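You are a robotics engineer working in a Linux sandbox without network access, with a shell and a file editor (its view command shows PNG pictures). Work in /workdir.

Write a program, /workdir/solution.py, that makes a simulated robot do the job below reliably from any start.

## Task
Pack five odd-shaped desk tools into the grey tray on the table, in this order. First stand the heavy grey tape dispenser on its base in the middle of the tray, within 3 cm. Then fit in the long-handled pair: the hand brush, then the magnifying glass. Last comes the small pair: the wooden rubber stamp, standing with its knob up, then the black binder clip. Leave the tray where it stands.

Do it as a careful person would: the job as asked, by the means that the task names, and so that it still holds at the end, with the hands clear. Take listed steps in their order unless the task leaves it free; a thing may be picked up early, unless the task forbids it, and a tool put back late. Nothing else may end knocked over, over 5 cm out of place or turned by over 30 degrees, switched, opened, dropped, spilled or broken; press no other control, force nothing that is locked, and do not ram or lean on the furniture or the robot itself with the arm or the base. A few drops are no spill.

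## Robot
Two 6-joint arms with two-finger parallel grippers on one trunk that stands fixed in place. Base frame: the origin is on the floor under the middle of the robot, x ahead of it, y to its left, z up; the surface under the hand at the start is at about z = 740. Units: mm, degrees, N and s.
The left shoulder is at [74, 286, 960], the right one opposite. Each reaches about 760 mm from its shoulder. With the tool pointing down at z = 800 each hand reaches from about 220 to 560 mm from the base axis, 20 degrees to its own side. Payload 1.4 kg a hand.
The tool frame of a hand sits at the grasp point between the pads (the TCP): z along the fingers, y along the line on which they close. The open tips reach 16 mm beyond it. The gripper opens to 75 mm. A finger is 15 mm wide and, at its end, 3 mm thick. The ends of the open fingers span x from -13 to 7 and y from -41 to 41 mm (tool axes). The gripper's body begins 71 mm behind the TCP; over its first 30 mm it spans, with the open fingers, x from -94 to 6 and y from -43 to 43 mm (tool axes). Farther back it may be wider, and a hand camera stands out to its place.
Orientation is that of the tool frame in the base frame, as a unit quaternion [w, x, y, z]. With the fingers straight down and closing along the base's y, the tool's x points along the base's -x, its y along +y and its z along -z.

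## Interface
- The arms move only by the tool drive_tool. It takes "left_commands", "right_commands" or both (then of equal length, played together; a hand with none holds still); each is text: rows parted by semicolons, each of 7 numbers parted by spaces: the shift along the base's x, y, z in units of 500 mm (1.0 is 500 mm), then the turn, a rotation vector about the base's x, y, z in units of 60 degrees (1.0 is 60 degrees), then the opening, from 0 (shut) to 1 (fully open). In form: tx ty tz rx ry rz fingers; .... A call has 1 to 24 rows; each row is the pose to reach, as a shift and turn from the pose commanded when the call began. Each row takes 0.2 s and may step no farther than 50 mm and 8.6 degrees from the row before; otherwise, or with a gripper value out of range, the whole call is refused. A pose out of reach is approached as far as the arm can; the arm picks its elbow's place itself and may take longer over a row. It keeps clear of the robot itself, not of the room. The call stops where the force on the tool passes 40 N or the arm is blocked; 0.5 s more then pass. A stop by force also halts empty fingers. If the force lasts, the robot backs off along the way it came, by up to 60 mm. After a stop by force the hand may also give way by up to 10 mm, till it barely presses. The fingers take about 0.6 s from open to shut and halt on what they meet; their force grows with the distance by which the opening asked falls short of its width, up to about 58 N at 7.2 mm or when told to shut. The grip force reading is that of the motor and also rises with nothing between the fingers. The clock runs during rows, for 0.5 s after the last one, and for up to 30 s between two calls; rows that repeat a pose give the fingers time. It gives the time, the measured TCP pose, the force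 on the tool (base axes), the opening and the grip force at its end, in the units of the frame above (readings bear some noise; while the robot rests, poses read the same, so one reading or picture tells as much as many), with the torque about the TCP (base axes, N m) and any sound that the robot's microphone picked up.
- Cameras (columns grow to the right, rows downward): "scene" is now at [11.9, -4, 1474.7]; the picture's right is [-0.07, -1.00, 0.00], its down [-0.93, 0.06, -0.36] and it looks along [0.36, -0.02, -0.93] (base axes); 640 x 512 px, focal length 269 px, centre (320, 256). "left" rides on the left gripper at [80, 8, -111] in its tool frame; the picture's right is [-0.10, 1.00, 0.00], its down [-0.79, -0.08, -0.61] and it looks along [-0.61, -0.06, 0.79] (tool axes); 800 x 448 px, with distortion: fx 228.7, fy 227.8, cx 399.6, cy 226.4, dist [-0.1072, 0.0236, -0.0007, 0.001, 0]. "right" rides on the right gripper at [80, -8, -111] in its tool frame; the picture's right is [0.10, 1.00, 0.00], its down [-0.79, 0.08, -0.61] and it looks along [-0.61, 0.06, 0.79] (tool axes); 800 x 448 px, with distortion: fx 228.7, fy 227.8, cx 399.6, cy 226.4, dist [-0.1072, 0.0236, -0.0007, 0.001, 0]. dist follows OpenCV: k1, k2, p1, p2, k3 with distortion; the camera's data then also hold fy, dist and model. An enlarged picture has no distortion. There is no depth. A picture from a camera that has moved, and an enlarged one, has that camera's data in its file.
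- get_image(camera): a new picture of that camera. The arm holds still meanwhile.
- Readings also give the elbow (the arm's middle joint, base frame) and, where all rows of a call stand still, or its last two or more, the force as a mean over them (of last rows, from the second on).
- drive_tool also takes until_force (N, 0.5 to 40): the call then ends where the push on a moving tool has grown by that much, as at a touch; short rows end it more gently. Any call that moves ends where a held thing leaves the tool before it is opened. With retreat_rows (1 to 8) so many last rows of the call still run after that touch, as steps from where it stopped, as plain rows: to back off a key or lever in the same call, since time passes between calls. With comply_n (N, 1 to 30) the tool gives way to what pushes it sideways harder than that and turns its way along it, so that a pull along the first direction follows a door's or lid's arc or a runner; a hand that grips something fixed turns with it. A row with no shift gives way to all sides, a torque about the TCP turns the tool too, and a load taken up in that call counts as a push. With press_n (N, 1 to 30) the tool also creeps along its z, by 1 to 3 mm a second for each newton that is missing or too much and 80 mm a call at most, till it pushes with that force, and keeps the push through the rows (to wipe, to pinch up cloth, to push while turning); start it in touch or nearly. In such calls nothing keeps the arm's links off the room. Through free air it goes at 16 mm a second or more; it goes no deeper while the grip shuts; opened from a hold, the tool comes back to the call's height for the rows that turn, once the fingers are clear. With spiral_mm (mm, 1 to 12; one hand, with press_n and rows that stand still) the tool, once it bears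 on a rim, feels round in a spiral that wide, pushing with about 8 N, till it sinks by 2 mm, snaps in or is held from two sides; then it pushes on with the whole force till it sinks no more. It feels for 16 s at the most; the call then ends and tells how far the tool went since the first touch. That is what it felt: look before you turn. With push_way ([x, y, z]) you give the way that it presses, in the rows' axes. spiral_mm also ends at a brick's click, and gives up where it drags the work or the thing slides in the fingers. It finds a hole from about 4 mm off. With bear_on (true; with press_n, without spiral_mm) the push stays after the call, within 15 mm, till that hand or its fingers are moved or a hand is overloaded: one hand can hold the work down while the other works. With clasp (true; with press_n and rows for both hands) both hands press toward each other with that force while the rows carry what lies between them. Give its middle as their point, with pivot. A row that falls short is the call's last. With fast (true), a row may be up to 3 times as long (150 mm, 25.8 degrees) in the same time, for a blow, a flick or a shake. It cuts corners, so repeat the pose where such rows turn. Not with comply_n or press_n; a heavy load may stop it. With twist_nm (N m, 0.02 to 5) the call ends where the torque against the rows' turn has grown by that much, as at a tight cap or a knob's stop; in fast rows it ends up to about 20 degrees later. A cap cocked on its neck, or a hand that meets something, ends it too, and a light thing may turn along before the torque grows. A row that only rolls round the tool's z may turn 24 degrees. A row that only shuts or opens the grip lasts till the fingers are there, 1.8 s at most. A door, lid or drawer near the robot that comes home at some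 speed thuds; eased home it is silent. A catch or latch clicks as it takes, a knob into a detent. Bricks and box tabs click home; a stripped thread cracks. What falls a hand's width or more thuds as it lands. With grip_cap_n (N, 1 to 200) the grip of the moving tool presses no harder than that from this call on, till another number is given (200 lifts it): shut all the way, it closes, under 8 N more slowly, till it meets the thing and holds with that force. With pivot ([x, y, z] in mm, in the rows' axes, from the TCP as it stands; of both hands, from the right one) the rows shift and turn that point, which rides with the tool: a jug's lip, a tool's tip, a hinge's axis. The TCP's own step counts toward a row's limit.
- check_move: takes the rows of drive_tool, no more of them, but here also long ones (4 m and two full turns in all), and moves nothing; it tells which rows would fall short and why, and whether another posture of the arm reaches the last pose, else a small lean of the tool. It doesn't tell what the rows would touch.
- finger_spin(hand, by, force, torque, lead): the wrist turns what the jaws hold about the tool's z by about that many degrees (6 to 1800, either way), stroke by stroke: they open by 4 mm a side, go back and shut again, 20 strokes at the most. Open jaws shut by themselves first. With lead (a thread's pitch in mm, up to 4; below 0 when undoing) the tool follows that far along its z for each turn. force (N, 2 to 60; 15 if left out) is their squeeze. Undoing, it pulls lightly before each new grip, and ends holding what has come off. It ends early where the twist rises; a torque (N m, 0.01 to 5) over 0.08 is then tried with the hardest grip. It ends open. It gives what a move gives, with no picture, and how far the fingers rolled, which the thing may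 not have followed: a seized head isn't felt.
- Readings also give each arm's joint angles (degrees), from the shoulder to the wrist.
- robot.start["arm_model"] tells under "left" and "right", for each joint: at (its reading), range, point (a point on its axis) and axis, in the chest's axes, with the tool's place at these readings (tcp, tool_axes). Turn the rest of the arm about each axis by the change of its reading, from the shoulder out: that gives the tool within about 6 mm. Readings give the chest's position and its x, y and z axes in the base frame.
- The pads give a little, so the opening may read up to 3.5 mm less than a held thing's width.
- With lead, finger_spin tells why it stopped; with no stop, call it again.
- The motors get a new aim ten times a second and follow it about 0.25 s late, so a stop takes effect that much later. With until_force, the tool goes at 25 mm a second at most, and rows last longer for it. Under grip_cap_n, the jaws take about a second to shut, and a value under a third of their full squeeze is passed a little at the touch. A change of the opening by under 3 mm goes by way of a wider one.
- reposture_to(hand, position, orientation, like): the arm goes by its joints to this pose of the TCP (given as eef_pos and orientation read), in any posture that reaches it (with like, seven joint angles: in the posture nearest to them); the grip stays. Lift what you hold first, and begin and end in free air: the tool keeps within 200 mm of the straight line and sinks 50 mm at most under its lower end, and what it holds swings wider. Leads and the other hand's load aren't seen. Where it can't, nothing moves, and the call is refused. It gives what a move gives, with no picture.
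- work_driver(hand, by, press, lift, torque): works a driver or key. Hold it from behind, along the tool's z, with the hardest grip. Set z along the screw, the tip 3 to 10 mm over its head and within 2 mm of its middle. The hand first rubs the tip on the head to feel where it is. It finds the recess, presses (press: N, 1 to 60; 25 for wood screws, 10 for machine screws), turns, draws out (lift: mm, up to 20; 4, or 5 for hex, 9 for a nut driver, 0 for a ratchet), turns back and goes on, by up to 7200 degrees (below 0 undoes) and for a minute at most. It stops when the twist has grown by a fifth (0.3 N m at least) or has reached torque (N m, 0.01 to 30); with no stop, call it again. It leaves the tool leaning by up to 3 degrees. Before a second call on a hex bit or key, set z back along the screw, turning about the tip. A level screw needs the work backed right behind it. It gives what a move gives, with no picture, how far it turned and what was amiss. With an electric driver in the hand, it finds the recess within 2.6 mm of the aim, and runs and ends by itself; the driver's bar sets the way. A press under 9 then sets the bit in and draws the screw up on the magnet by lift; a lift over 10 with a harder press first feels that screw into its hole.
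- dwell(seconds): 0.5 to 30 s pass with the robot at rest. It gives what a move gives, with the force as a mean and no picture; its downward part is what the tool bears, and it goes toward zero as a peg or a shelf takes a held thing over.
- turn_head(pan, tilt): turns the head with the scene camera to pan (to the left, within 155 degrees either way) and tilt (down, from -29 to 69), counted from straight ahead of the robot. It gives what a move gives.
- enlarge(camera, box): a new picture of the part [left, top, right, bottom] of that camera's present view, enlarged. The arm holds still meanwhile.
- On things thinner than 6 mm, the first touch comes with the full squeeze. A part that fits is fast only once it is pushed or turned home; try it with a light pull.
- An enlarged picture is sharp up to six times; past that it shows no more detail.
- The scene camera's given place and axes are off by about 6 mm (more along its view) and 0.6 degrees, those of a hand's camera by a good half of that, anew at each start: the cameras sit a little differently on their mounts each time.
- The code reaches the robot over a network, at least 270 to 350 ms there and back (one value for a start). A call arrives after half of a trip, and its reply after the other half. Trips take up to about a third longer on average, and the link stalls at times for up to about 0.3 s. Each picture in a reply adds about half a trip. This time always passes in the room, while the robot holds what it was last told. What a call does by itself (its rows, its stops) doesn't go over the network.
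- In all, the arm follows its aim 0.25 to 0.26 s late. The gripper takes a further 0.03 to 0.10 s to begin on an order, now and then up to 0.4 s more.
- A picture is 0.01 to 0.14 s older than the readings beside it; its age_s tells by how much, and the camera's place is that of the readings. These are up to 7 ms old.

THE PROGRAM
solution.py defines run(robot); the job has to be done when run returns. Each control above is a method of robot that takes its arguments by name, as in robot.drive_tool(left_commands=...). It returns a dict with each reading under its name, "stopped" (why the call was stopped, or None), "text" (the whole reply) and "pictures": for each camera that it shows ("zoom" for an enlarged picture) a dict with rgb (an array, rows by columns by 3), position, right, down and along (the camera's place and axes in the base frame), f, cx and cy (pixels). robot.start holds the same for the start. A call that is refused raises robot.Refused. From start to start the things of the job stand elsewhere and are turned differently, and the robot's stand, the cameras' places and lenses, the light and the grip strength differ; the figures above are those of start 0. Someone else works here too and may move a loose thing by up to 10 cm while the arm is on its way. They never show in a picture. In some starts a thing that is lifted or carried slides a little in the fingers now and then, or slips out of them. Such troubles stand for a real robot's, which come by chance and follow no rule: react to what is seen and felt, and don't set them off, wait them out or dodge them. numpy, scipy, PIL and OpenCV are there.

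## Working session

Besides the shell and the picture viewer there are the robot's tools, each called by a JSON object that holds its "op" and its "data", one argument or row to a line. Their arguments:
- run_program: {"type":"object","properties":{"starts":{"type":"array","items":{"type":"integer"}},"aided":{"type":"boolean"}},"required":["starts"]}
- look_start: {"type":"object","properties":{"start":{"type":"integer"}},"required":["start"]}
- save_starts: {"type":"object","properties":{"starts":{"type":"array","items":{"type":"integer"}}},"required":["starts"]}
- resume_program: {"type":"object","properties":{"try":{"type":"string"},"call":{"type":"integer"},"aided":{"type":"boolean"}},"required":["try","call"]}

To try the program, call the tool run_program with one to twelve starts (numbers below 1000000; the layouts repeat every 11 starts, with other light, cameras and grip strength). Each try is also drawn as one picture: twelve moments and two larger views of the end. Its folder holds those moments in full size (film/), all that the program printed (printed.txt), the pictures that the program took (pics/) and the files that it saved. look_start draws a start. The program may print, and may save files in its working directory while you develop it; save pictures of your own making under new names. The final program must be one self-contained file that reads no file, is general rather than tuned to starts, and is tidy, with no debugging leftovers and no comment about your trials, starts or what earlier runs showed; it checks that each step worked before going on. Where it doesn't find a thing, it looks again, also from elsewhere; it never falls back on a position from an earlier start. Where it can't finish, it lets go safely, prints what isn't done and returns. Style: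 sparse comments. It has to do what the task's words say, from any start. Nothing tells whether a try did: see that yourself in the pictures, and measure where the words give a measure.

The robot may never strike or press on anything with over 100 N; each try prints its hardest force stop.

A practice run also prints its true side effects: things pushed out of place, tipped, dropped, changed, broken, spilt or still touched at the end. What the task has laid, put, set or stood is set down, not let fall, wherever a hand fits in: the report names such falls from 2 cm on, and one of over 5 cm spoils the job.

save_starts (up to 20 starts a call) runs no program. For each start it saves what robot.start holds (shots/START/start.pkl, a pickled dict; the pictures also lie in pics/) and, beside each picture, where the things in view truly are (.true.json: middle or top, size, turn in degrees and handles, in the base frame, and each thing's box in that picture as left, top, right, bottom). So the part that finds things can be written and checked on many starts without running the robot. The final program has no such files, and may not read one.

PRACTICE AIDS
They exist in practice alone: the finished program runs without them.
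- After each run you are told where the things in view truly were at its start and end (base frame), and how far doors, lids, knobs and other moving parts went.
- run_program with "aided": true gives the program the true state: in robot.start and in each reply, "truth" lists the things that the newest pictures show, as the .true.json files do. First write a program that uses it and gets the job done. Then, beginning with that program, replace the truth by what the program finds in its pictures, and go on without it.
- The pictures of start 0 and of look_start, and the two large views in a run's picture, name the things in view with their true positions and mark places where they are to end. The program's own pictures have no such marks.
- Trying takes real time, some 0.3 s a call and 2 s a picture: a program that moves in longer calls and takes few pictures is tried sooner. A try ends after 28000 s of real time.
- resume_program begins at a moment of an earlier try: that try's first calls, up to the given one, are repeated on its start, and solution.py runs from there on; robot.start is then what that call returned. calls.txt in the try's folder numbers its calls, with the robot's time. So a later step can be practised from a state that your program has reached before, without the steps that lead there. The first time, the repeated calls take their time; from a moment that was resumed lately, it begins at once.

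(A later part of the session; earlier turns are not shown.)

```bash
cd /workdir; cat src/10_geom.py src/20_shapes.py src/25_tools.py
```

```text
import copy
import itertools
from collections import Counter, namedtuple
from contextlib import suppress

import cv2
import numpy as np
from scipy.ndimage import median_filter
from scipy.spatial import ConvexHull
from scipy.spatial.transform import Rotation

TABLE = 740.0
UP = np.array([0.0, 0.0, 1.0])
GREY, DARK, WOOD, TAPE, HAIR, WIRE, BULK = range(7)


# ---------------------------------------------------------------- geometry

def unit(v):
    return v / np.maximum(np.linalg.norm(v, axis=-1, keepdims=True), 1e-9)


def frame(shift=(0, 0, 0), turn=(0, 0, 0)):
    """4x4 pose, or a stack of them, from a shift in mm and a rotation vector in degrees."""
    shift, turn = np.broadcast_arrays(np.array(shift, float), np.array(turn, float))
    pose = np.zeros((*shift.shape[:-1], 4, 4))
    pose[..., :3, :3] = Rotation.from_rotvec(turn.copy(), degrees=True).as_matrix()
    pose[..., :3, 3], pose[..., 3, 3] = shift, 1
    return pose


def about(pivot, shift=(0, 0, 0), turn=(0, 0, 0)):
    return frame(np.add(pivot, shift), turn) @ frame(np.negative(pivot))


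def inv(pose):
    return np.linalg.inv(pose)


def apply(pose, points):
    """Points carried by a pose, or by each of a stack of poses."""
    shift = pose[:3, 3] if pose.ndim == 2 else pose[..., None, :3, 3]
    return np.asarray(points) @ np.swapaxes(pose[..., :3, :3], -1, -2) + shift


def turn_of(pose):
    return Rotation.from_matrix(pose[..., :3, :3]).as_rotvec(degrees=True)


def slant(v):
    return np.degrees(np.arccos(np.clip(v[..., 2], -1, 1)))


def heading(v):
    return np.degrees(np.arctan2(v[..., 1], v[..., 0]))


def wrap(angle):
    return (angle + 180) % 360 - 180


def ramp(value, low, high):
    return np.clip((value - low) / (high - low), 0, 1)


def sieved(points, size):
    """One point for each cube of that size."""
    return points[np.unique(np.floor(points / size).astype(int) @ (1, 2000, 4000000), return_index=True)[1]]


def thinned(weight, count):
    """About count indices, spread in proportion to weight."""
    total = np.cumsum(weight)
    return np.searchsorted(total, (np.arange(count) + 0.5) / count * total[-1])


# ---------------------------------------------------------------- shapes

def bar(rows, bevel=0.0):
    """Rings of a bar along x from rows (x, y0, y1, z0, z1)."""
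    rings = []
    for x, y0, y1, z0, z1 in rows:
        b = min(bevel, 0.4 * abs(y1 - y0), 0.4 * abs(z1 - z0))
        ring = [(y0, z0), (y1, z0), (y1, z1), (y0, z1)]
        if bevel:
            ring = [(y0 + b, z0), (y1 - b, z0), (y1, z0 + b), (y1, z1 - b),
                    (y1 - b, z1), (y0 + b, z1), (y0, z1 - b), (y0, z0 + b)]
        rings.append([(x, y, z) for y, z in ring])
    return np.array(rings, float)


def box(x0, x1, y0, y1, z0, z1):
    return bar([(x0, y0, y1, z0, z1), (x1, y0, y1, z0, z1)])


def turned(profile, axis, centre, squash=1.0, sides=20):
    """Rings of a body of revolution from rows (place on the axis, radius)."""
    a = np.arange(sides) * 2 * np.pi / sides
    rings = np.array([np.c_[np.full(sides, s), r * np.cos(a), squash * r * np.sin(a)] for s, r in profile])
    return np.roll(rings, axis, axis=2) + centre


def mirrored(rings, axis=1):
    return rings * np.where(np.arange(3) == axis, -1, 1)


def skin(rings):
    """Outward-facing triangles over a stack of rings; capped unless it closes on itself."""
    k, m = rings.shape[:2]
    index = np.arange(k * m).reshape(k, m)
    closed = np.allclose(rings[0], rings[-1])
    if closed:
        index[-1] = index[0]
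    a, d = index[:-1], index[1:]
    b, c = np.roll(a, -1, 1), np.roll(d, -1, 1)
    faces = [np.stack(f, -1).reshape(-1, 3) for f in ((a, b, c), (a, c, d))]
    if not closed:
        fan = np.array([(0, i, i + 1) for i in range(1, m - 1)])
        faces += [index[0][fan[:, ::-1]], index[-1][fan]]
    faces = np.vstack(faces)
    volume = np.linalg.det(rings.reshape(-1, 3)[faces]).sum()
    return faces if volume > 0 else faces[:, ::-1]


class Shape:
    """A rigid model: triangles, points along its edges and points on its surface."""

    def __init__(self, parts, spacing=3.0):
        starts = np.cumsum([0] + [r.size // 3 for _, r in parts])
        faces = [skin(r) + s for (_, r), s in zip(parts, starts)]
        part = np.concatenate([np.full(len(f), i) for i, f in enumerate(faces)])
        stuff = np.array([m for m, _ in parts])[part]
        self.corners = np.vstack([r.reshape(-1, 3) for _, r in parts])
        self.faces = np.vstack(faces)
        self.triangles = tri = self.corners[self.faces]
        cross = np.cross(tri[:, 1] - tri[:, 0], tri[:, 2] - tri[:, 0])
        normal = unit(cross)
        hulls = [ConvexHull(r.reshape(-1, 3)).equations for _, r in parts]
        solid = [not np.allclose(r[0], r[-1]) for _, r in parts]

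        owner = {(f[i], f[i - 2]): n for n, f in enumerate(self.faces.tolist()) for i in range(3)}
        rows = []
        for (a, b), one in owner.items():
            two = owner[b, a]
            if a < b and normal[one] @ normal[two] < 0.9995 and stuff[one] != BULK:
                n = max(1, round(np.linalg.norm(self.corners[b] - self.corners[a]) / spacing))
                rows += [(a, b, one, two, n, i) for i in range(n)]
        a, b, one, two, n, i = np.array(rows, int).reshape(-1, 6).T
        step = (self.corners[b] - self.corners[a]) / n[:, None]
        point = self.corners[a] + step * (i + 0.5)[:, None]
        keep = np.ones(len(a), bool)
        for k, hull in enumerate(hulls):
            for p, q in ((one, two), (two, one)):
                inside = ((point + 0.5 * normal[p] - 0.3 * normal[q]) @ hull[:, :3].T + hull[:, 3] < 0).all(1)
                keep &= ~(inside & solid[k] & (part[one] != k) & (stuff[one] == parts[k][0]))
        self.edge, self.step, self.edge_stuff = point[keep], step[keep], stuff[one][keep]
        self.sides = np.stack([normal[one], normal[two]])[:, keep]
        self.sharp = (self.sides[0] * self.sides[1]).sum(1) < 0.6

        self.areas = np.linalg.norm(cross, axis=1) / 2
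        self.surface, pick = self.scatter(spacing)
        self.normal, self.stuff = normal[pick], stuff[pick]
        self.cloud = sieved(self.scatter(1.5)[0], 2)
        self.low, self.high = self.corners.min(0), self.corners.max(0)
        self.middle = (self.low + self.high) / 2
        self.radius = np.linalg.norm(self.high - self.low) / 2
        self.sketches = {}

    def scatter(self, spacing):
        """Points all over the surface and the triangles they lie on."""
        rng = np.random.default_rng(0)
        pick = rng.choice(len(self.areas), int(self.areas.sum() / spacing ** 2), p=self.areas / self.areas.sum())
        return (rng.dirichlet(np.ones(3), len(pick))[:, :, None] * self.triangles[pick]).sum(1), pick

    def hides(self, eye, points, margin=2.0):
        """Which points lie behind this shape, seen from eye (all in the shape's frame)."""
        a, b, c = (self.triangles - eye).transpose(1, 0, 2)
        volume = (a * np.cross(b, c)).sum(1)
        front = volume < 0
        a, b, c = a[front], b[front], c[front]
        rays = (points - eye).astype(np.float32)
        u, v, w = (rays @ np.cross(p, q).T.astype(np.float32) for p, q in ((a, b), (b, c), (c, a)))
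        short = (1 - margin / np.linalg.norm(rays, axis=1))[:, None]
        return ((u <= 0) & (v <= 0) & (w <= 0) & ((u + v + w) * short < volume[front])).any(1)

    def outline(self, eye):
        """Indices of the edge points seen from eye, and whether each is on a silhouette."""
        facing = ((eye - self.edge) * self.sides).sum(2) > 0
        rim = facing[0] != facing[1]
        seen = np.flatnonzero(rim | (facing[0] & self.sharp))
        seen = seen[~self.hides(eye, self.edge[seen])]
        return seen, rim[seen]

    def sketch(self, eye):
        """A few edge points (with their directions) and tinted points (with their materials) seen from about eye."""
        key = tuple(np.round(4 * unit(eye - self.middle)))
        if key not in self.sketches:
            eye = self.middle + unit(np.array(key)) * 700
            seen, rim = self.outline(eye)
            weight = np.linalg.norm(np.cross(self.step[seen], unit(eye)), axis=1) * TRUST[self.edge_stuff[seen]]
            edges = seen[thinned(weight * np.where(rim, 1, 0.5), 48)]
            spots = self.tinted(eye, 12)
            self.sketches[key] = self.edge[edges], self.step[edges], self.surface[spots], self.stuff[spots]
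        return self.sketches[key]

    def tinted(self, eye, count):
        """Indices of surface points seen from eye whose material has a telling colour."""
        facing = (unit(eye - self.surface) * self.normal).sum(1)
        spots = np.flatnonzero(np.isin(self.stuff, (DARK, WOOD, TAPE, HAIR)) & (facing > 0.4))[:10 * count]
        return spots[~self.hides(eye, self.surface[spots])][:count]


# ---------------------------------------------------------------- the things (mm; origin on the floor under the middle)

def tray_shape():
    """Long axis along x, the open end at -x."""
    length, width, height, wall = 172, 127.2, 63.7, 2.2
    posts = [-length] + [-128.1 + 24.3 * i + side for i in range(12) for side in (-6.3, 6.3)] + [length]
    side = [box(-length, length, width - wall, width, *z) for z in ((0, 15.5), (49.9, height))]
    side += [box(a, b, width - wall, width, 15.5, 49.9) for a, b in zip(posts[::2], posts[1::2])]
    side.append(box(-length, wall - length, 97.2, width - wall, 8, height))
    side[-1][:, 0, 1] = 101
    parts = side + [mirrored(s) for s in side]
    parts += [box(a, b, wall - width, width - wall, 0, top) for a, b, top in
              ((length - wall, length, height), (-length, wall - length, 8), (wall - length, length - wall, 3))]
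    for rings in parts:
        rings[..., :2] *= 1 - 4.1 * (1 - rings[..., 2:] / height) / np.array([length, width])
    return Shape([(GREY, rings) for rings in parts], 5)


def dispenser_shape():
    """The cutter at -x."""
    tops = [(-73.3, 48), (-71, 55.5), (-62, 55.5), (-54, 43.4), (-45, 32.4), (-33, 30.4), (0, 36), (20, 44.6),
            (36, 49.8), (58, 39), (70, 28.8), (73.8, 16.5)]
    wall = bar([(x, 17.4, 28.3, 0, z) for x, z in tops], 1.5)
    hub = turned([(9.8, 16.4), (23, 16.4)], 1, (27, 0, 38.6))
    return Shape([(GREY, wall), (GREY, mirrored(wall)), (GREY, box(-74.5, -58.4, -17.4, 17.4, 0, 53)),
                  (GREY, box(-58.4, 76, -17.4, 17.4, 0, 10)), (DARK, hub), (DARK, mirrored(hub)),
                  (TAPE, turned([(-9.8, 33.2), (9.8, 33.2)], 1, (27, 0, 38.6), sides=28)),
                  (TAPE, bar([(-66, -9.8, 9.8, 55.9, 56.1), (21.4, -9.8, 9.8, 71.1, 71.3)]))])


def brush_shape():
    """On its bristles, the head at +x."""
    head = bar([(x, -w, w, 51, 60.5) for x, w in ((-20.6, 16.2), (105, 16.2), (138.2, 12.5))], 2.5)
    handle = bar([(x, -w, w, z0, z1) for x, w, z0, z1 in (
        (-140.5, 4.8, 65, 69), (-132, 9.8, 59.5, 73.8), (-100, 10, 54.4, 73.7), (-60, 10.5, 51.4, 70.3),
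        (-18, 10.7, 52, 66.3), (6, 9.1, 52, 65.8))], 3.5)
    bristles = np.array([[(x, -25, 0), (x, 25, 0), (x, 10, 51), (x, -10, 51)] for x in (-11, 131.5)], float)
    shape = Shape([(GREY, head), (GREY, handle), (HAIR, bristles)])
    shape.cloud[:, 1] = shape.cloud[:, 1].clip(-18, 18)  # the outer bristles give way
    return shape


def magnifier_shape():
    """The lens at +x."""
    ring = turned([(3, 37.5), (3, 41.5), (12, 41.5), (12, 37.5), (3, 37.5)], 2, (52.5, 0, 0), sides=32)
    lens = turned([(4, 38.5), (10, 38.5)], 2, (52.5, 0, 0), sides=16)
    handle = turned([(-94.7, 3), (-92, 8), (-85, 11.6), (-70, 12.3), (-50, 11.8), (-25, 9), (-5, 7.7), (14, 8.8)],
                    0, (0, 0, 8.6), 0.75, 16)
    return Shape([(DARK, ring), (BULK, lens), (DARK, handle)])


def stamp_shape():
    block = bar([(x, -w, w, 2.5, top) for x, w, top in
                 ((-30.5, 12.7, 14.7), (-28.5, 14.7, 16.7), (28.5, 14.7, 16.7), (30.5, 12.7, 14.7))], 2)
    ball = [(60.1 - 18.3 * np.cos(a), 15.7 * np.sin(a)) for a in np.radians([40, 60, 80, 100, 120, 140, 158, 173])]
    knob = turned([(16.7, 9), (27, 8), (36, 7.5), (44, 9)] + ball, 2, (0, 0, 0))
    return Shape([(WOOD, block), (WOOD, knob), (BULK, box(-28, 28, -13, 13, 0, 2.5))], 2.5)


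def clip_shape():
    """The wire handles at +y."""
    section = [(-23.5, 15.3), (-25.4, 1), (-10, 0), (-4.3, 5.5), (-8.3, 14.2)]
    body = np.array([[(x, y, z) for y, z in section] for x in (-15.8, 15.8)])
    path = np.array([(12.5, -4.5, 6), (5.3, 0.5, 5.5), (6.3, 21, 3.4), (3.5, 25, 3)])
    path = np.vstack([path, mirrored(path, 0)[::-1]])
    side = np.cross(unit(np.gradient(path, axis=0)), UP)
    return Shape([(DARK, body), (WIRE, path[:, None] + np.stack([side, 0 * side + UP, -side, 0 * side - UP], 1))], 2)


def rounded(length, width, radius, z):
    angles = np.radians([quarter + a for quarter in (0, 90, 180, 270) for a in (1, 30, 60, 89)])
    ring = np.c_[np.cos(angles), np.sin(angles)]
    return np.c_[np.sign(ring) * (length - radius, width - radius) + radius * ring, np.full(len(ring), z)]


def crate_shape():
    """The glinting lines that show the clear storage box."""
    loops = [(133, 91, 16, -2), (160, 112, 32, 147), (151, 101, 21, 158)]
    return Shape([(WIRE, np.array([rounded(a + i, b + i, r + i, z + j) for i, j in ((0, 0), (1, 1), (0, 2), (-1, 1), (0, 0))]))
                  for a, b, r, z in loops], 6)


def finger_shape(spacing):
    """In the tool's frame, with the pad at y = 0."""
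    rows = [(16, -3.5, 0, 2), (3, -17, 0, 3.4), (-17, -35, 0.7, 8.3), (-37, -52, 1.7, 17.5), (-52, -75, 2.9, 23.2),
            (-60, -95, 3.5, 24)]
    blade = np.array([[(back, y0, z), (7.3, y0, z), (7.3, y1, z), (back, y1, z)] for z, back, y0, y1 in rows], float)
    return Shape([(DARK, blade), (BULK, box(-95, 8, -30, 26, -72, -59))], spacing)


TRAY = tray_shape()
CRATE = crate_shape()
CRATE_BULK = [(0, 136, 95), (112, 153, 103), (116, 198, 104), (136, 198, 106), (140, 198, 117), (168, 168, 117)]  # z, x, y
FINGER = finger_shape(2)
PALM = Shape([(BULK, box(-94, 8, -46, 46, -101, -64)), (BULK, box(-76, -12, -32, 32, -220, -101))], 12)
HAND_CAMERA = Shape([(BULK, box(64, 108, -28, 28, -145, -97)), (BULK, box(-12, 64, -15, 15, -150, -115))], 12)
WRIST = Shape([(BULK, turned([(30, 32), (92, 32)], 0, (0, 0, 0), sides=12))], 12)
MIRROR = np.diag([1, -1, 1, 1])


class Tool:
    """A thing to pack: its shape, the other ways it can lie, and where the pads may take it."""

    def __init__(self, name, shape, sure, spots, lying, rolls=(0,), upright=False, span=360):
        self.name, self.shape, self.sure, self.upright = name, shape, sure, upright
        self.body = self.home = None
        self.set_down = False
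        self.mirages = []
        self.rests = [self.resting(frame(turn=turn)) for turn in [(0, 0, 0)] + lying]
        self.yaws = np.arange(0, span, min(630 / shape.radius, 15))
        self.points = sieved(shape.cloud, 7)
        grips = []
        for point, axis, depth, cost in spots:
            axis = unit(np.array(axis, float))
            for closing in (axis, -axis):
                base = frame(point)
                normal = unit(np.cross(closing, UP if abs(axis[2]) < 0.9 else (1, 0, 0)))
                base[:3, :3] = np.c_[normal, closing, np.cross(normal, closing)]
                for spin in range(0, 360, 10):
                    for roll in rolls:
                        pose = base @ frame(turn=(0, spin, 0)) @ frame(turn=(roll, 0, 0)) @ frame((2, 0, depth - 16))
                        x, y, z = apply(inv(pose), self.points).T
                        between = (z < 16) & (x < 8) & (x > z - 20)
                        if between.any() and not ((z < -54) & (np.abs(x) < 100) & (np.abs(y) < 50)).any():
                            grips.append((pose, 2 * np.abs(y[between]).max(), cost + (roll / 7) ** 2))
        self.grips, self.widths, self.costs = (np.array(column) for column in zip(*grips))

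    def resting(self, turn):
        corners = apply(turn, self.shape.corners)
        return frame((0, 0, -corners[:, 2].min())) @ turn

    def rest_like(self, pose):
        """The way of lying that comes nearest to this pose."""
        return max(self.rests, key=lambda rest: rest[2, :3] @ pose[2, :3])

    def distrust(self, hold):
        """Make grips like this one cost more."""
        apart = inv(hold) @ self.grips
        self.costs += 1.5 * ((np.linalg.norm(apart[:, :3, 3], axis=1) < 9) & (np.linalg.norm(turn_of(apart), axis=1) < 14))


def level(*headings):
    return [(np.cos(a), np.sin(a), 0) for a in np.radians(headings)]


def make_tools():
    """In packing order. A spot is (point, closing axis, reach of the tips past it, cost)."""
    across = (0, 1, 0)
    return [
        Tool("tape dispenser", dispenser_shape(), 0.58,
             [((x, 0, z), across, depth, cost) for x, z, depth, cost in
              ((4, 24, 14, 0), (-8, 24, 14, 1), (16, 24, 14, 1), (16, 34, 10, 1), (22, 38, 9, 2.5))],
             [(90, 0, 0), (-90, 0, 0)], upright=True),
        Tool("hand brush", brush_shape(), 0.48,
             [((25, 0, 55), across, 13, 0), ((25, 0, 55), across, 8, 1), ((-40, 0, 60), across, 14, 2.5),
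              ((-35, 0, 60), UP, 8, 1)],
             [(96, 0, 0), (-96, 0, 0)]),
        Tool("magnifying glass", magnifier_shape(), 0.74,
             [((x, 0, 8.6), across, 6.5, cost) for x, cost in ((-6, 0), (-22, 0.7), (-45, 2.5))],
             [], rolls=(0, -8, 8, -16, 16)),
        Tool("rubber stamp", stamp_shape(), 0.68,
             [((0, 0, 60), axis, 13, 0) for axis in level(0, 30, 60, 90, 120, 150)],
             [(91, 0, 0), (0, 103, 0)], upright=True, span=180),
        Tool("binder clip", clip_shape(), 0.70,
             [((0, -16, 8), axis, 6, cost) for axis, cost in zip(level(0, -18, 18), (0, 3, 3))] + [((0, 12, 4), (1, 0, 0), 3, 5)],
             [(172, 0, 0), (0, 90, 0)], rolls=(0, -8, 8, -16, 16)),
    ]
```

```bash
cd /workdir; cat src/30_view.py src/40_find.py
```

```text
# ---------------------------------------------------------------- pictures

TRUST = np.array([1.0, 1.0, 1.0, 1.5, 0.4, 0.5, 0.0])  # how surely each material shows its edges
BINS = 10


class View:
    """A pinhole picture; pose holds the camera's right, down and forward axes and its place."""

    def __init__(self, rgb, pose, f, cx, cy):
        self.rgb, self.pose, self.f = rgb, pose, f
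        self.centre = np.array([cx, cy]) - 0.5
        self.size = np.array(rgb.shape[1::-1])
        self.cache = {}

    @classmethod
    def of(cls, picture):
        pose = np.eye(4)
        axes = np.stack([picture[k] for k in ("right", "down", "along")], 1)
        pose[:3, :3] = Rotation.from_matrix(axes).as_matrix()
        pose[:3, 3] = picture["position"]
        return cls(picture["rgb"], pose, picture["f"], picture["cx"], picture["cy"])

    def at(self, pose):
        view = copy.copy(self)
        view.pose = pose
        return view

    @property
    def eye(self):
        return self.pose[:3, 3]

    def project(self, points):
        local = (points - self.eye) @ self.pose[:3, :3]
        depth = np.maximum(local[..., 2], 1.0)
        return self.f * local[..., :2] / depth[..., None] + self.centre, depth

    def holds(self, pixels, border=3):
        return ((pixels >= border) & (pixels < self.size - border)).all(-1)

    def sample(self, maps, layers, points):
        u, v = np.moveaxis(np.clip(self.project(points)[0] + 0.5, 0, self.size - 1).astype(int), -1, 0)
        return maps[layers, v, u]

    def direction(self, points, steps):
        """For edges through points: their pixels, normals in the picture, bins and lengths in pixels."""
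        pixel = self.project(points)[0]
        along = self.project(points + steps)[0] - pixel
        normal = unit(along) @ np.array([[0, 1], [-1, 0]])
        bins = np.round(np.arctan2(normal[:, 1], normal[:, 0]) * BINS / np.pi).astype(int) % BINS
        return pixel, normal, bins, np.linalg.norm(along, axis=1)

    def colours(self, blur):
        """Log brightness, yellowness and redness."""
        r, g, b = np.log(cv2.GaussianBlur(self.rgb.astype(np.float32), (0, 0), blur) + 12).transpose(2, 0, 1)
        return np.dstack([(r + g + b) / 3, (r + g) / 2 - b, r - g])

    def gradients(self):
        """Structure tensor as (energy, cos 2a part, sin 2a part), in units of the grain's energy."""
        if "gradients" not in self.cache:
            image = self.colours(1.0) * np.float32([1, 0.6, 0.4])
            gx, gy = (cv2.Sobel(image, cv2.CV_32F, *d, scale=1 / 8) for d in ((1, 0), (0, 1)))
            xx, yy, xy = ((p * q).sum(2) for p, q in ((gx, gx), (gy, gy), (gx, gy)))
            tensor = cv2.GaussianBlur(np.dstack([xx + yy, xx - yy, 2 * xy]), (0, 0), 0.7)
            self.cache["gradients"] = tensor / (3 * np.percentile(tensor[::3, ::3, 0], 40) + 0.004 ** 2)
        return self.cache["gradients"]

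    def nearness(self, tolerance):
        """For each of BINS directions, how near an edge of that direction is, less the local average."""
        if tolerance not in self.cache:
            energy, cos, sin = self.gradients().transpose(2, 0, 1)
            angle = np.arctan2(sin, cos) / 2
            height = np.minimum(np.sqrt(np.hypot(cos, sin)) * 100, 30000)
            thin = cv2.Canny(*((height * f(angle)).astype(np.int16) for f in (np.cos, np.sin)), 100, 170, L2gradient=True)
            thin = (thin > 0) & (np.hypot(cos, sin) > 0.6 * energy)
            maps = []
            for k in range(BINS):
                edges = thin & (np.cos(2 * (angle - k * np.pi / BINS)) > np.cos(1.7 * np.pi / BINS))
                distance = cv2.distanceTransform((~edges).astype(np.uint8), cv2.DIST_L2, 3)
                near = np.exp(-0.5 * np.minimum(distance / tolerance, 6) ** 2)
                near -= 0.7 * cv2.blur(near, (int(10 * tolerance) | 1,) * 2)
                near[[0, -1]], near[:, [0, -1]] = 0, 0
                maps.append(near)
            self.cache[tolerance] = np.array(maps)
        return self.cache[tolerance]

    def likeness(self):
        """For each material, how much each pixel looks like it against its surroundings (0 to 1)."""
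        if "likeness" not in self.cache:
            image = self.colours(1.2)
            step = max(2, round(7 * self.f / (self.eye[2] - TABLE)))
            ground = median_filter(image[::step, ::step], (15, 15, 1))
            light, yellow, red = (image - cv2.resize(ground, image.shape[1::-1])).transpose(2, 0, 1)
            maps = np.zeros((len(TRUST), *light.shape), np.float32)
            maps[DARK] = ramp(-light, 0.2, 0.7) * ramp(-np.abs(red), -0.35, -0.2)
            maps[WOOD] = ramp(yellow, 0.15, 0.4) * ramp(red, 0.08, 0.2)
            maps[TAPE] = ramp(yellow, 0.12, 0.35) * ramp(-red, -0.35, -0.2)
            maps[HAIR] = ramp(-light, 0.1, 0.5) * ramp(yellow, 0, 0.15)
            maps[:, [0, -1]], maps[:, :, [0, -1]] = 0, 0
            self.cache["likeness"] = maps
        return self.cache["likeness"]


class Body:
    """A shape at a pose."""

    def __init__(self, shape, pose):
        self.shape, self.pose = shape, pose

    def moved(self, motion):
        return Body(self.shape, motion @ self.pose)

    @property
    def middle(self):
        return apply(self.pose, self.shape.middle)

    def holds(self, point):
        point = apply(inv(self.pose), point)
        return ((point > self.shape.low) & (point < self.shape.high)).all()

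    def distance(self, other):
        """How far its farthest corner lies from the same corner of the other."""
        return np.linalg.norm(apply(self.pose, self.shape.corners) - apply(other.pose, self.shape.corners), axis=1).max()

    def hides(self, eye, points):
        back = inv(self.pose)
        eye, points = apply(back, eye), apply(back, points)
        with np.errstate(divide="ignore", invalid="ignore"):
            near, far = np.sort([(c - eye) / (points - eye) for c in (self.shape.low, self.shape.high)], 0)
        hidden = near.max(1) < np.minimum(far.min(1), 1)
        if hidden.any():
            hidden[hidden] = self.shape.hides(eye, points[hidden])
        return hidden


class Outline:
    """The edge points of some bodies that a view should show."""

    def __init__(self, view, bodies, others=()):
        rows = []
        for n, body in enumerate(bodies):
            shape = body.shape
            seen, rim = shape.outline(apply(inv(body.pose), view.eye))
            point = apply(body.pose, shape.edge[seen])
            keep = view.holds(view.project(point)[0])
            for other in [*bodies, *others]:
                if other is not body and keep.any():
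                    keep[keep] = ~other.hides(view.eye, point[keep])
            trust = np.where(rim, 1, 0.5) * TRUST[shape.edge_stuff[seen]]
            rows.append(np.c_[point, shape.step[seen] @ body.pose[:3, :3].T, trust, np.full(len(seen), n)][keep])
        rows = np.vstack(rows)
        self.view, self.point, self.step, self.body = view, rows[:, :3], rows[:, 3:6], rows[:, 7].astype(int)
        self.pixel, self.normal, self.bin, length = view.direction(self.point, self.step)
        self.scale = view.f / view.project(self.point)[1]
        self.weight = rows[:, 6] * length / self.scale

    def slopes(self):
        """For each point, the world vector whose product with a shift is the move across the edge."""
        view = self.view
        inward = -(self.normal * (self.pixel - view.centre)).sum(1) / view.f
        return np.c_[self.normal, inward] @ view.pose[:3, :3].T

    def matches(self, reach):
        """Offsets in mm and strengths of the picture's edges across each point."""
        steps = np.linspace(-reach, reach, 2 * int(np.clip(reach * np.median(self.scale), 5, 24)) + 1)
        at = (self.pixel[:, None] + (self.normal * self.scale[:, None])[:, None] * steps[:, None]).astype(np.float32)
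        energy, cos, sin = cv2.remap(self.view.gradients(), at[..., 0], at[..., 1], cv2.INTER_LINEAR).transpose(2, 0, 1)
        nx, ny = self.normal.T[..., None]
        across = cos * (nx * nx - ny * ny) + sin * 2 * nx * ny
        height = np.sqrt(np.maximum(energy + across, 0))
        left, mid, right = height[:, :-2], height[:, 1:-1], height[:, 2:]
        peak = (mid > left) & (mid >= right)
        offset = steps[1:-1] + (steps[1] - steps[0]) * peak * (right - left) / (2 * (2 * mid - left - right) + 1e-9)
        aligned = np.clip(across / (energy + 1e-9), 0, 1) ** 4
        return offset, peak * (aligned * np.sqrt(energy) / (np.sqrt(energy) + 2))[:, 1:-1]

    def support(self):
        """Per point, how well an edge of the picture runs through it (0 to 1)."""
        offset, strength = self.matches(4.0)
        tolerance = np.hypot(1.0, 0.7 / self.scale)[:, None]
        return (strength * np.exp(-0.5 * (offset / tolerance) ** 2)).max(1)


class Imprint(Shape):
    """A body's shape with just the edges that a view shows of it, where it shows them."""

    def __init__(self, view, body, others):
        vars(self).update(vars(body.shape))
        line = Outline(view, [body], others)
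        offset, strength = line.matches(4.0)
        fit = strength * np.exp(-0.5 * (offset / 2.5) ** 2)
        keep = np.flatnonzero(fit.max(1) > 0.3)
        shift = offset[keep, fit[keep].argmax(1), None] * line.normal[keep] @ view.pose[:3, :2].T
        self.edge, self.step = apply(inv(body.pose), line.point[keep] + shift), line.step[keep] @ body.pose[:3, :3]
        self.edge_stuff = np.full(len(keep), GREY)

    def outline(self, eye):
        return np.arange(len(self.edge)), np.ones(len(self.edge), bool)


def outlines(views, bodies, others=()):
    return [line for line in (Outline(view, bodies, others) for view in views) if len(line.point) > 5]


def support(views, bodies, others=(), least=1.0):
    """The share of the bodies' outline that the pictures bear out, and the outline's length."""
    lines = outlines(views, bodies, others)
    length = sum(line.weight.sum() for line in lines)
    return sum(line.weight @ line.support() for line in lines) / max(length, least), length


def refine(views, bodies, pivot, sigma, others=(), widths=(5, 2.5, 1.2), start=None, own=None):
    """Lay bodies on the pictures' edges by a common motion (shift, turn about pivot) of spread sigma and,
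    with own, by one more motion each. Gives the common motion and the bodies moved by their own."""
    spreads = np.concatenate([sigma, *(own or [])])
    prior = np.diag(1 / np.square(np.maximum(spreads, 1e-3)))
    state = np.zeros(len(spreads))
    if start is not None:
        state[:6] = start

    def adjusted():
        if own is None:
            return bodies
        return [b.moved(about(b.middle, *s.reshape(2, 3))) for b, s in zip(bodies, state[6:].reshape(-1, 6))]

    for width in widths:
        moved = [b.moved(about(pivot, state[:3], state[3:6])) for b in adjusted()]
        terms = []
        for line in outlines(views, moved, others):
            slope = line.slopes()
            blocks = [np.c_[slope, np.radians(np.cross(line.point - pivot - state[:3], slope))]]
            for n, body in enumerate(moved if own else []):
                blocks.append(np.c_[slope, np.radians(np.cross(line.point - body.middle, slope))] * (line.body == n)[:, None])
            terms.append((np.hstack(blocks), line.weight, *line.matches(2.5 * width + 1)))
        change = np.zeros(len(state))
        for spread in np.geomspace(width, width / 2, 6):
            info, pull = prior.copy(), -prior @ state
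            for jacobian, weight, offset, strength in terms:
                share = strength ** 2 * np.exp(-0.5 * ((offset - (jacobian @ change)[:, None]) / spread) ** 2)
                share *= (weight / (share.sum(1) + 0.08))[:, None] / (12 * max(spread, 0.8) ** 2)
                info += (jacobian.T * share.sum(1)) @ jacobian
                pull += jacobian.T @ (share * offset).sum(1)
            change = np.linalg.solve(info, pull)
        state += change
    return state[:6], adjusted()


def align(views, bodies, pivot, sigma, others=(), tries=4):
    """Like refine, but from far off: scatter guesses, then refine the best. Gives the motion and its support."""
    sigma, rng = np.maximum(sigma, 1e-3), np.random.default_rng(0)
    lines = outlines(views, bodies, others)
    if not lines:
        return np.zeros(6), 0.0
    picks = [thinned(line.weight, 300 // len(lines)) for line in lines]
    guesses = rng.normal(size=(3000, 6)) * sigma * rng.uniform(0.4, 1.4, (3000, 1))
    for tolerance, scatter in ((6.0, 0.3), (4.0, 0.15), (3.0, 0.08), (2.5, 0)):
        turns = Rotation.from_rotvec(guesses[:, 3:], degrees=True).as_matrix()
        score = -0.004 * np.square(guesses / sigma).sum(1)
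        for line, pick in zip(lines, picks):
            points = (line.point[pick] - pivot) @ turns.transpose(0, 2, 1) + pivot + guesses[:, None, :3]
            near = line.view.nearness(max(2, round(tolerance * np.median(line.scale))))
            score += line.view.sample(near, line.bin[pick], points).mean(1) / len(lines)
        guesses = guesses[np.argsort(-score)]
        if scatter:
            guesses = np.repeat(guesses[:60], 25, 0) + rng.normal(size=(1500, 6)) * sigma * scatter
    lever = np.r_[np.ones(3), np.full(3, np.radians(np.linalg.norm(lines[0].point - pivot, axis=1).mean()))]
    results = []
    while len(guesses) and len(results) < tries:
        state = refine(views, bodies, pivot, sigma, others, (3, 1.8, 1.2), guesses[0] if results else None)[0]
        moved = [b.moved(about(pivot, state[:3], state[3:])) for b in bodies]
        results.append((state, support(views, moved, others)[0]))
        if len(results) > 1:
            guesses = guesses[np.linalg.norm((guesses - guesses[0]) * lever, axis=1) > 8]
    return max(results, key=lambda r: r[1] - 0.001 * np.square(r[0] / sigma).sum())


# ---------------------------------------------------------------- searching

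AREA = np.array([[200.0, -600.0], [680.0, 600.0]])  # what the arms can get at
ON_TABLE = np.array([5, 5, 0.5, 0.3, 0.3, 6])


def around(body):
    return body.middle[:2] + np.array([[-120], [120]])


def tint(views, body, others=()):
    """How well the colours in the pictures agree with the body's materials."""
    values = [np.zeros(0)]
    for view in views:
        spots = body.shape.tinted(apply(inv(body.pose), view.eye), 80)
        points = apply(body.pose, body.shape.surface[spots])
        keep = view.holds(view.project(points)[0])
        for other in others:
            keep &= ~other.hides(view.eye, points)
        values.append(view.sample(view.likeness(), body.shape.stuff[spots], points)[keep])
    values = np.concatenate(values)
    return values.sum() / max(len(values), 5)


def candidates(views, shape, rest, yaws, area=AREA, count=6, cell=120, step=6):
    """The likeliest poses of a shape that lies as rest, from trying it all over the area."""
    offsets = np.arange(step / 2, cell, step) - cell / 2
    shifts = np.stack(np.meshgrid(offsets, offsets, [0]), -1).reshape(-1, 1, 3)
    maps = [np.concatenate([view.nearness(max(2, round(4 * view.f / (view.eye[2] - TABLE)))), view.likeness()])
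            for view in views]
    found = []
    for x in np.arange(area[0][0] + cell / 2, area[1][0] + cell / 2, cell):
        for y in np.arange(area[0][1] + cell / 2, area[1][1] + cell / 2, cell):
            rim = (x, y, TABLE) + np.sign(shifts[[0, len(offsets) - 1, -1, -len(offsets)], 0]) * cell / 2
            near = [i for i, view in enumerate(views)
                    if view.holds(view.project(rim)[0], -shape.radius * view.f / 1000).any()]
            for yaw in yaws if near else ():
                pose = frame((x, y, TABLE), (0, 0, yaw)) @ rest
                edges, steps, spots, stuff = shape.sketch(apply(inv(pose), views[near[0]].eye))
                points = apply(pose, np.vstack([edges, spots]))
                weight = np.r_[np.full(len(edges), 1 / len(edges)), np.full(len(spots), 0.3 / max(len(spots), 1))]
                score = 0
                for i in near:
                    bins = views[i].direction(points[:len(edges)], steps @ pose[:3, :3].T)[2]
                    score = score + views[i].sample(maps[i], np.r_[bins, BINS + stuff], points + shifts) @ weight
                found.append((score.max(), frame(shifts[score.argmax(), 0]) @ pose))
    best = []
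    for _, pose in sorted(found, key=lambda f: -f[0]):
        if len(best) < count and all(Body(shape, pose).distance(b) > 25 for b in best):
            best.append(Body(shape, pose))
    return best


def settle(views, body, others=(), sigma=ON_TABLE, widths=(5, 2.5, 1.2)):
    """The body, moved onto the edges in the pictures."""
    state = refine(views, [body], body.middle, sigma, others, widths)[0]
    return body.moved(about(body.middle, state[:3], state[3:]))
```

```bash
cd /workdir; cat src/50_arm.py src/60_world.py
```

```text
# ---------------------------------------------------------------- the arms

OPEN = 75.0
DOWN = frame(turn=(0, 180, 0))
FRICTION = np.array([0.2, 0.65, 0.38, 0.3, 0.3, 0.26])  # degrees by which each joint trails its aim


class Trouble(Exception):
    """A step didn't work; the hand has to clear away and the table be looked at again."""


class Chain:
    """An arm's kinematics, for stacks of poses."""

    def __init__(self, model, chest):
        live = [j for j, axis in enumerate(model["axis"]) if np.any(axis)]
        self.axes = unit(np.array(model["axis"], float)[live] @ chest[:3, :3].T)
        self.points = apply(chest, np.array(model["point"])[live])
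        self.at = np.array(model["at"])[live]
        self.low, self.high = np.array(model["range"], float)[live].T
        self.low[2] = 24  # the elbow stays bent
        tool = frame(model["tcp"])
        tool[:3, :3] = np.transpose(model["tool_axes"])
        self.tool = chest @ tool

    def bearing(self, poses):
        return heading(poses[..., :3, 3] - self.points[0])

    def forward(self, angles):
        motion, axes, points = np.tile(np.eye(4), (len(angles), 1, 1)), [], []
        for axis, point, turn in zip(self.axes, self.points, (angles - self.at).T):
            axes.append(motion[:, :3, :3] @ axis)
            points.append(motion[:, :3, :3] @ point + motion[:, :3, 3])
            motion = motion @ about(point, turn=turn[:, None] * axis)
        poses, axes, points = motion @ self.tool, np.stack(axes, 1), np.stack(points, 1)
        return poses, np.concatenate([np.radians(np.cross(axes, poses[:, None, :3, 3] - points)), 3 * axes], 2)

    def solve(self, poses):
        """Joint angles for each pose, and by how much they miss it."""
        angles = np.tile([0.0, 30, 90, 60, 90, 0], (len(poses), 1))
        angles[:, 0] = self.at[0] + self.axes[0, 2] * (self.bearing(poses) - self.bearing(self.tool))
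        for _ in range(12):
            now, jacobian = self.forward(angles)
            miss = np.c_[poses[:, :3, 3] - now[:, :3, 3], 3 * turn_of(poses[:, :3, :3] @ np.swapaxes(now[:, :3, :3], 1, 2))]
            step = np.linalg.solve(jacobian @ np.swapaxes(jacobian, 1, 2) + 0.05 * np.eye(6), jacobian @ miss[..., None])[..., 0]
            step /= np.maximum(np.abs(step).max(1, keepdims=True) / 35, 1)
            angles = np.clip(angles + step, self.low - 1, self.high + 1)
        return angles, np.linalg.norm(miss, axis=1)

    def slack(self, poses):
        """Degrees left to the nearest joint limit at each pose; negative where it is out of reach."""
        angles, miss = self.solve(poses)
        return np.where(miss < 2, np.minimum(angles - self.low, self.high - angles).min(1), -1 - miss)

    def wrist(self, poses):
        """The frame of the wrist's motor, which sticks out away from the shoulder."""
        centre, along = apply(poses, [(-44, 0, -166)])[..., 0, :], poses[..., :3, 2]
        out = unit(np.cross(along, np.cross(centre - self.points[0], UP)))
        frames = poses.copy()
        frames[..., :3, :] = np.stack([out, np.cross(along, out), along, centre], -1)
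        return frames


class Arm:
    """One hand. pose is where the pictures say it is; read is where its motors say it is."""

    def __init__(self, robot, side):
        self.robot, self.side = robot, side
        start = robot.start
        chest = frame(start["chest position"])
        chest[:3, :3] = np.transpose(start["chest axes"])
        self.chain = Chain(start["arm_model"][side], chest)
        self.park = frame(self.chain.points[0] * (1, 1, 0) + (140, 220 if side == "left" else -220, TABLE + 220)) @ DOWN
        self.shift, self.turn = np.zeros(3), np.zeros(3)
        self.opening = OPEN
        self.held = self.imprint = None  # a body in the tool's frame, and how it looked when it was taken
        self.source = None  # the pose at which it was taken
        self.way_out = 0.0  # the slope of the way it came in by
        self.note(start)
        self.mount = inv(self.read) @ View.of(start["pictures"][side]).pose
        self.aim, self.lag, self.own_sag = self.angles, np.zeros(6), np.zeros(6)

    def note(self, reply):
        w, x, y, z = reply[self.side + "_orientation"]
        self.read = frame(reply[self.side + "_eef_pos"], Rotation.from_quat([x, y, z, w]).as_rotvec(degrees=True))
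        self.width = reply[self.side + "_gripper_width"]

    @property
    def angles(self):
        return self.chain.solve(self.read[None])[0][0]

    @property
    def sag(self):
        """By how much the joints fall short of their aim beyond their friction."""
        return self.aim - self.angles - self.lag

    @property
    def pose(self):
        return self.offset(self.read, 1)

    def offset(self, poses, sign):
        """Poses with the hand's error added or taken off; its tilt swings round with the arm."""
        swing = frame(turn=np.multiply.outer(self.chain.bearing(poses), UP))[..., :3, :3]
        return about(poses[..., :3, 3], sign * self.shift, sign * swing @ self.turn) @ poses

    def locate(self, pose):
        self.shift = pose[:3, 3] - self.read[:3, 3]
        self.turn = apply(frame(turn=-self.chain.bearing(self.read) * UP), turn_of(pose @ inv(self.read)))

    def slack(self, poses):
        return self.chain.slack(self.offset(poses, -1))

    def miss(self, goal):
        return np.linalg.norm(goal[:3, 3] - self.pose[:3, 3]) + 0.7 * np.linalg.norm(turn_of(goal @ inv(self.pose)))

    def parts(self, pose):
        jaw = frame((0, self.width / 2, 0))
        return [Body(FINGER, pose @ jaw), Body(FINGER, pose @ MIRROR @ jaw), Body(PALM, pose)]

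    def picture(self, box=(0, 0, 800, 448)):
        """A view in the tool's frame."""
        return View.of(self.robot.enlarge(camera=self.side, box=list(box))["pictures"]["zoom"]).at(self.mount)

    def calibrate(self):
        """Find how the camera sits on the hand from where it sees the fingers."""
        view = self.picture((200, 112, 600, 336))
        *fingers, palm = self.parts(np.eye(4))
        state, share = align([view], fingers, view.eye, np.array([3.2, 2.2, 2.2, 0.2, 0.2, 0.2]), [palm])
        log("mount", self.side, state, share)  # DEV
        if share > 0.25:
            self.mount = inv(about(view.eye, state[:3], state[3:])) @ view.pose

    def way(self, start, goal, pace=40.0):
        """Poses from start to goal, turning the wrist through the middle of its range."""
        yaws = [self.chain.bearing(p) + wrap(heading(p[:3, 1]) - 90 - self.chain.bearing(p)) for p in (start, goal)]
        tilts = [frame(turn=-yaw * UP) @ frame(turn=turn_of(p)) for yaw, p in zip(yaws, (start, goal))]
        shift, tilt = goal[:3, 3] - start[:3, 3], turn_of(tilts[1] @ inv(tilts[0]))
        angle = abs(yaws[1] - yaws[0]) + np.linalg.norm(tilt)
        count = int(max(np.linalg.norm(shift) / pace, angle / min(pace / 4, 7.5))) + 1
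        share = np.arange(1, count + 1)[:, None] / count
        return frame(start[:3, 3] + share * shift, (yaws[0] + share * (yaws[1] - yaws[0])) * UP) @ frame(turn=share * tilt) @ tilts[0]

    def send(self, aims):
        """Command these joint angles one after the other."""
        aims = np.vstack([self.aim, np.clip(aims, self.chain.low + 1, self.chain.high - 1)])
        poses = self.chain.forward(aims)[0]
        counts = np.maximum(np.linalg.norm(np.diff(poses[:, :3, 3], axis=0), axis=1) / 47,
                            np.linalg.norm(turn_of(poses[1:] @ inv(poses[:-1])), axis=1) / 8.2).astype(int) + 1
        aims = np.vstack([np.linspace(a, b, n + 1)[1:] for a, b, n in zip(aims, aims[1:], counts)])
        for part in np.array_split(aims, (len(aims) + 23) // 24):
            before, *poses = self.chain.forward(np.vstack([self.aim, part]))[0]
            rows = [(*(p[:3, 3] - before[:3, 3]) / 500, *turn_of(p @ inv(before)) / 60, self.opening / OPEN) for p in poses]
            try:
                reply = self.robot.drive_tool(**{self.side + "_commands": "; ".join(" ".join(f"{v:.5f}" for v in row) for row in rows)})
            except self.robot.Refused as refusal:
                raise Trouble(f"a move of the {self.side} hand was refused: {refusal}")
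            self.note(reply)
            self.aim = part[-1]
            halt = reply["stopped"] or next((key for key in reply if "out of reach" in key), None)
            if halt:
                self.aim, self.lag = self.angles, np.zeros(6)
            if self.held and self.width < 4:
                self.held = None
                raise Trouble(f"the {self.side} hand has lost what it held")
            if halt:
                raise Trouble(f"the {self.side} hand didn't finish its move ({halt})")

    def move(self, *goals, pace=40.0):
        """Go through these poses, each joint's aim leading by its friction and its present sag."""
        ends = [self.read] + [self.offset(goal, -1) for goal in goals]
        path = np.concatenate([self.way(a, b, pace) for a, b in zip(ends, ends[1:])])
        sag, last, aims = self.sag, self.angles, []
        for angles in self.chain.solve(path)[0]:
            moving = np.abs(angles - last) > 0.06
            self.lag = np.where(moving, np.sign(angles - last) * FRICTION, self.lag)
            last = np.where(moving, angles, last)
            aims.append(angles + sag + self.lag)
        self.send(aims)
        log("move", self.side[0], goals[-1][:3, 3], "left", goals[-1][:3, 3] - self.pose[:3, 3], turn_of(goals[-1] @ inv(self.pose)), "sag", self.sag)  # DEV

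    def reach(self, goal, within, tries=3, pace=15.0):
        """Move, then work off what is missing, unless something is in the way. Gives the miss."""
        miss = self.miss(goal)
        for _ in range(tries):
            if miss < within:
                break
            self.move(goal, pace=pace)
            before, miss = miss, self.miss(goal)
            if miss > max(0.7 * before, 6):
                break
        return miss

    def relax(self):
        """Stop pushing and carrying, so that the hand doesn't spring when it comes free."""
        self.lag = np.zeros(6)
        self.send(np.linspace(self.aim, self.angles + self.own_sag, 4)[1:])

    def jaws(self, opening):
        self.opening = float(np.clip(opening, 0, OPEN))
        self.send([self.aim] * 3)


# ---------------------------------------------------------------- what is where

FLOOR = 4.0  # of the tray, over the table
INSIDE = np.array([166.0, 121.0])
SLIDE = np.array([5, 0.5, 5, 1, 6, 1])  # how a thing may shift and turn between the pads


class World:
    """Where the tray and the tools are, in a frame in which the tray stands level on the table."""

    def __init__(self, robot):
        self.robot = robot
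        self.tools = make_tools()
        self.tray = self.tray_share = self.crate = self.head = None
        self.fix = np.eye(4)

    def bodies(self, without=None):
        return [self.tray] + [tool.body for tool in self.tools if tool.body and tool is not without]

    def margin(self, points):
        """How far points are inside the tray's walls."""
        return (INSIDE - np.abs(apply(inv(self.tray.pose), points)[..., :2])).min(-1)

    def contains(self, body):
        return self.margin(apply(body.pose, body.shape.cloud[::20])).min() > -6

    def ground(self, points):
        return TABLE + FLOOR * (self.margin(points) > -4)

    def turn_head(self, pan, tilt):
        self.robot.turn_head(pan=pan, tilt=tilt)
        self.head = View.of(self.robot.get_image(camera="scene")["pictures"]["scene"])

    def picture(self, points, least=53):
        """An enlarged scene view that holds these points."""
        pixels = self.head.at(self.head.pose @ self.fix).project(points)[0]
        low, high = pixels.min(0), pixels.max(0)
        half = np.array([1, 0.8]) * min(max(least, *(high - low) / (2, 1.6)), 160)
        centre = np.clip((low + high) / 2, half, self.head.size - half)
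        reply = self.robot.enlarge(camera="scene", box=[int(round(v)) for v in (*(centre - half), *(centre + half))])
        view = View.of(reply["pictures"]["zoom"])
        return view.at(view.pose @ self.fix)

    def overview(self):
        (near, right), (far, left) = AREA
        return [self.picture(np.array([(near, side, TABLE), (far, 0, TABLE + 165), (near, 0, TABLE)]))
                for side in (left, right)]

    def find_tray(self):
        """Find the tray, and from its size and slant the scene camera's error; then the clear box."""
        views = self.overview()
        loose = np.array([5, 5, 6, 0.5, 0.5, 2])
        for span in (12, 180):
            found = [settle(views, body, sigma=loose) for body in candidates(views, TRAY, np.eye(4), np.arange(-span, span + 1, 3))]
            share, tray = max(((support(views, [body])[0], body) for body in found), key=lambda f: f[0])
            if share > 0.25:
                break
        log("tray", share)  # DEV
        if share < 0.22:
            return None
        self.tray, self.tray_share = Body(TRAY, frame((*tray.pose[:2, 3], TABLE), heading(tray.pose[:3, 0]) * UP)), share
        motion = self.tray.pose @ inv(tray.pose)
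        self.fix = self.fix @ inv(views[0].pose) @ motion @ views[0].pose
        views = [view.at(motion @ view.pose) for view in views]
        found = [settle(views, body) for body in candidates(views, CRATE, np.eye(4), np.arange(0, 180, 3), AREA + (120, 0))]
        share, crate = max(((support(views, [body])[0], body) for body in found), key=lambda f: f[0])
        self.crate = crate if share > 0.17 else None
        log("crate", share, crate.pose[:3, 3], heading(crate.pose[:3, 0]))  # DEV
        return views

    def follow_tray(self, views):
        """If the tray no longer shows where it stood, find it again; what lies in it has gone with it."""
        others = self.bodies()[1:]
        share = support(views, [self.tray], others)[0]
        log("tray", share)  # DEV
        if share > 0.8 * self.tray_share:
            return
        yaws = heading(self.tray.pose[:3, 0]) + np.arange(-30, 31, 3)
        found = [self.tray] + candidates(views, TRAY, np.eye(4), yaws, around(self.tray))
        found = [settle(views, body, others, ON_TABLE * (1, 1, 0, 0, 0, 0.5)) for body in found]
        best, tray = max(((support(views, [body], others)[0], body) for body in found), key=lambda f: f[0])
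        log("tray again", best, tray.distance(self.tray))  # DEV
        if best > max(1.15 * share, 0.22):
            for tool in self.tools:
                if tool.body and tool.set_down and self.contains(tool.body):
                    tool.body = tool.set_down = tool.body.moved(tray.pose @ inv(self.tray.pose))
            self.tray = tray
        self.tray_share = max(best, share)

    def ranked(self, tool, views, bodies, others):
        """The bodies fitted to the views, each with its merit, the best first."""
        found = []
        for body in bodies:
            body = settle(views, body, others)
            merit = support(views, [body], others, 2 * body.shape.radius)[0] + 0.3 * tint(views, body, others)
            merit += 0.12 * self.contains(body) * bool(tool.set_down)
            merit -= 0.12 * sum(body.distance(mirage) < 20 for mirage in tool.mirages)
            found.append((merit, body))
        return sorted(found, key=lambda f: -f[0])

    def search(self, tool, views, rests, area):
        found = [body for rest in rests for body in candidates(views, tool.shape, rest, tool.yaws, area, 8)]
        found = [body.moved(frame((self.ground(body.middle) - TABLE) * UP)) for body in found]
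        solid = self.bodies(tool)[1:]
        return [body for body in found if not any(other.holds(body.middle) for other in solid)]

    def unmoved(self, tool, views):
        """Whether the views still show a tool where it was, or can't show that place at all."""
        others = self.bodies(tool)
        body = settle(views, tool.body, others, widths=(2.5, 1.2))
        share, length = support(views, [body], others)
        colour, hidden = tint(views, body, others), length < 0.45 * support(views, [body])[1]
        log("unmoved", tool.name, share, colour, hidden, body.distance(tool.body), check(self, tool))  # DEV
        if hidden:
            return bool(tool.set_down)
        if share + 0.3 * colour < tool.sure * (0.55 if tool.set_down else 0.8) or body.distance(tool.body) > 6:
            return False
        tool.body = body
        return True

    def find(self, tool, views, hand=()):
        """Look for a tool near where it was, then everywhere, then lying in other ways. Tells whether it is sure."""
        others = self.bodies(tool) + list(hand)
        best = (tool.sure, tool.set_down) if tool.set_down else (0.75 * tool.sure, None)
        stages = [(tool.rests[:1], AREA), (tool.rests[1:], AREA)]
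        if tool.body:
            stages.insert(0, (tool.rests, around(tool.body)))
        for rests, area in stages:
            found = self.ranked(tool, views, self.search(tool, views, rests, area), others)
            rivals = [body for merit, body in found if merit > max(found[0][0] - 0.12, 0.45 * tool.sure)]
            if hand:
                best = max([best] + found[:1], key=lambda f: f[0])
            for _ in range(0 if hand else 3):
                if rivals:
                    here = [body for body in rivals if np.linalg.norm(body.middle - rivals[0].middle) < 60]
                    rivals = [body for body in rivals if body not in here]
                    zoom = self.picture(np.vstack([apply(body.pose, body.shape.corners) for body in here]))
                    best = max(best, self.ranked(tool, [zoom], here, others)[0], key=lambda f: f[0])
            if best[0] > tool.sure:
                break
        tool.body = best[1]
        log("find", tool.name, best[0], check(self, tool))  # DEV
        return best[0] > tool.sure

    def survey(self, views=None):
        """Bring the places of all tools up to date. Gives those that it isn't sure of."""
        if not views:
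            views = self.overview()
            self.follow_tray(views)
        moved = [tool for tool in self.tools if not (tool.body and self.unmoved(tool, views))]
        return [tool for tool in moved if not self.find(tool, views)]

    def feel(self, arm, view):
        """Follow the held tool if it no longer looks as it did when it was taken."""
        mark, fingers, pivot = Body(arm.imprint, arm.held.pose), arm.parts(np.eye(4)), np.zeros(3)
        share, length = support([view], [mark], fingers)
        state, better = align([view], [mark], pivot, SLIDE, fingers)
        log("held", share, length, state, better)  # DEV
        if better > max(share + 0.08, 0.4) and length > 60:
            arm.held = arm.held.moved(about(pivot, state[:3], state[3:]))

    def observe(self, arm, rough, target=None):
        """Take a picture from the hand; from it, correct the hand's pose and the places of things near it.
        The target is the tool that it goes for. Gives the view and the parts of the hand."""
        view = arm.picture()
        if arm.held:
            self.feel(arm, view)
        pose = arm.pose
        view, pivot = view.at(pose @ view.pose), pose[:3, 3]
        parts = arm.parts(pose) + ([arm.held.moved(pose)] if arm.held else [])
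        tools = [tool for tool in self.tools if tool.body]
        sigma = np.array([7, 7, 5, 1.8, 1.8, 1.8]) * rough
        state, share = align([view], self.bodies(), pivot, sigma, parts)
        own = [np.zeros(6)] + [np.array([1, 1, 0.1, 0.1, 0.1, 1]) * (3 if tool is target else 1.5) for tool in tools]
        state, bodies = refine([view], self.bodies(), pivot, sigma, parts, (2.5, 1.6, 1.2), state, own)
        motion = inv(about(pivot, state[:3], state[3:]))
        view, parts = view.at(motion @ view.pose), [part.moved(motion) for part in parts]
        share = support([view], bodies, parts)[0]
        marks = [support([view], [body], parts + [b for b in bodies if b is not body]) for body in bodies[1:]]
        log("observe", arm.side, state, share, *(f"{t.name[:2]}:{m[0]:.2f}/{m[1]:.0f}" for t, m in zip(tools, marks) if m[1]))  # DEV
        sketch(view, bodies + parts)  # DEV
        if target and marks[tools.index(target)][0] < 0.22:
            target.mirages.append(target.body)
            raise Trouble(f"the {target.name} isn't where it was")
        if share < 0.2:
            raise Trouble(f"the {arm.side} hand's camera doesn't show what was expected")
        arm.locate(motion @ pose)
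        for tool, body, (share, length) in zip(tools, bodies[1:], marks):
            if share > 0.22 and length > tool.shape.radius * 3:
                tool.body = body
        return view, parts
```

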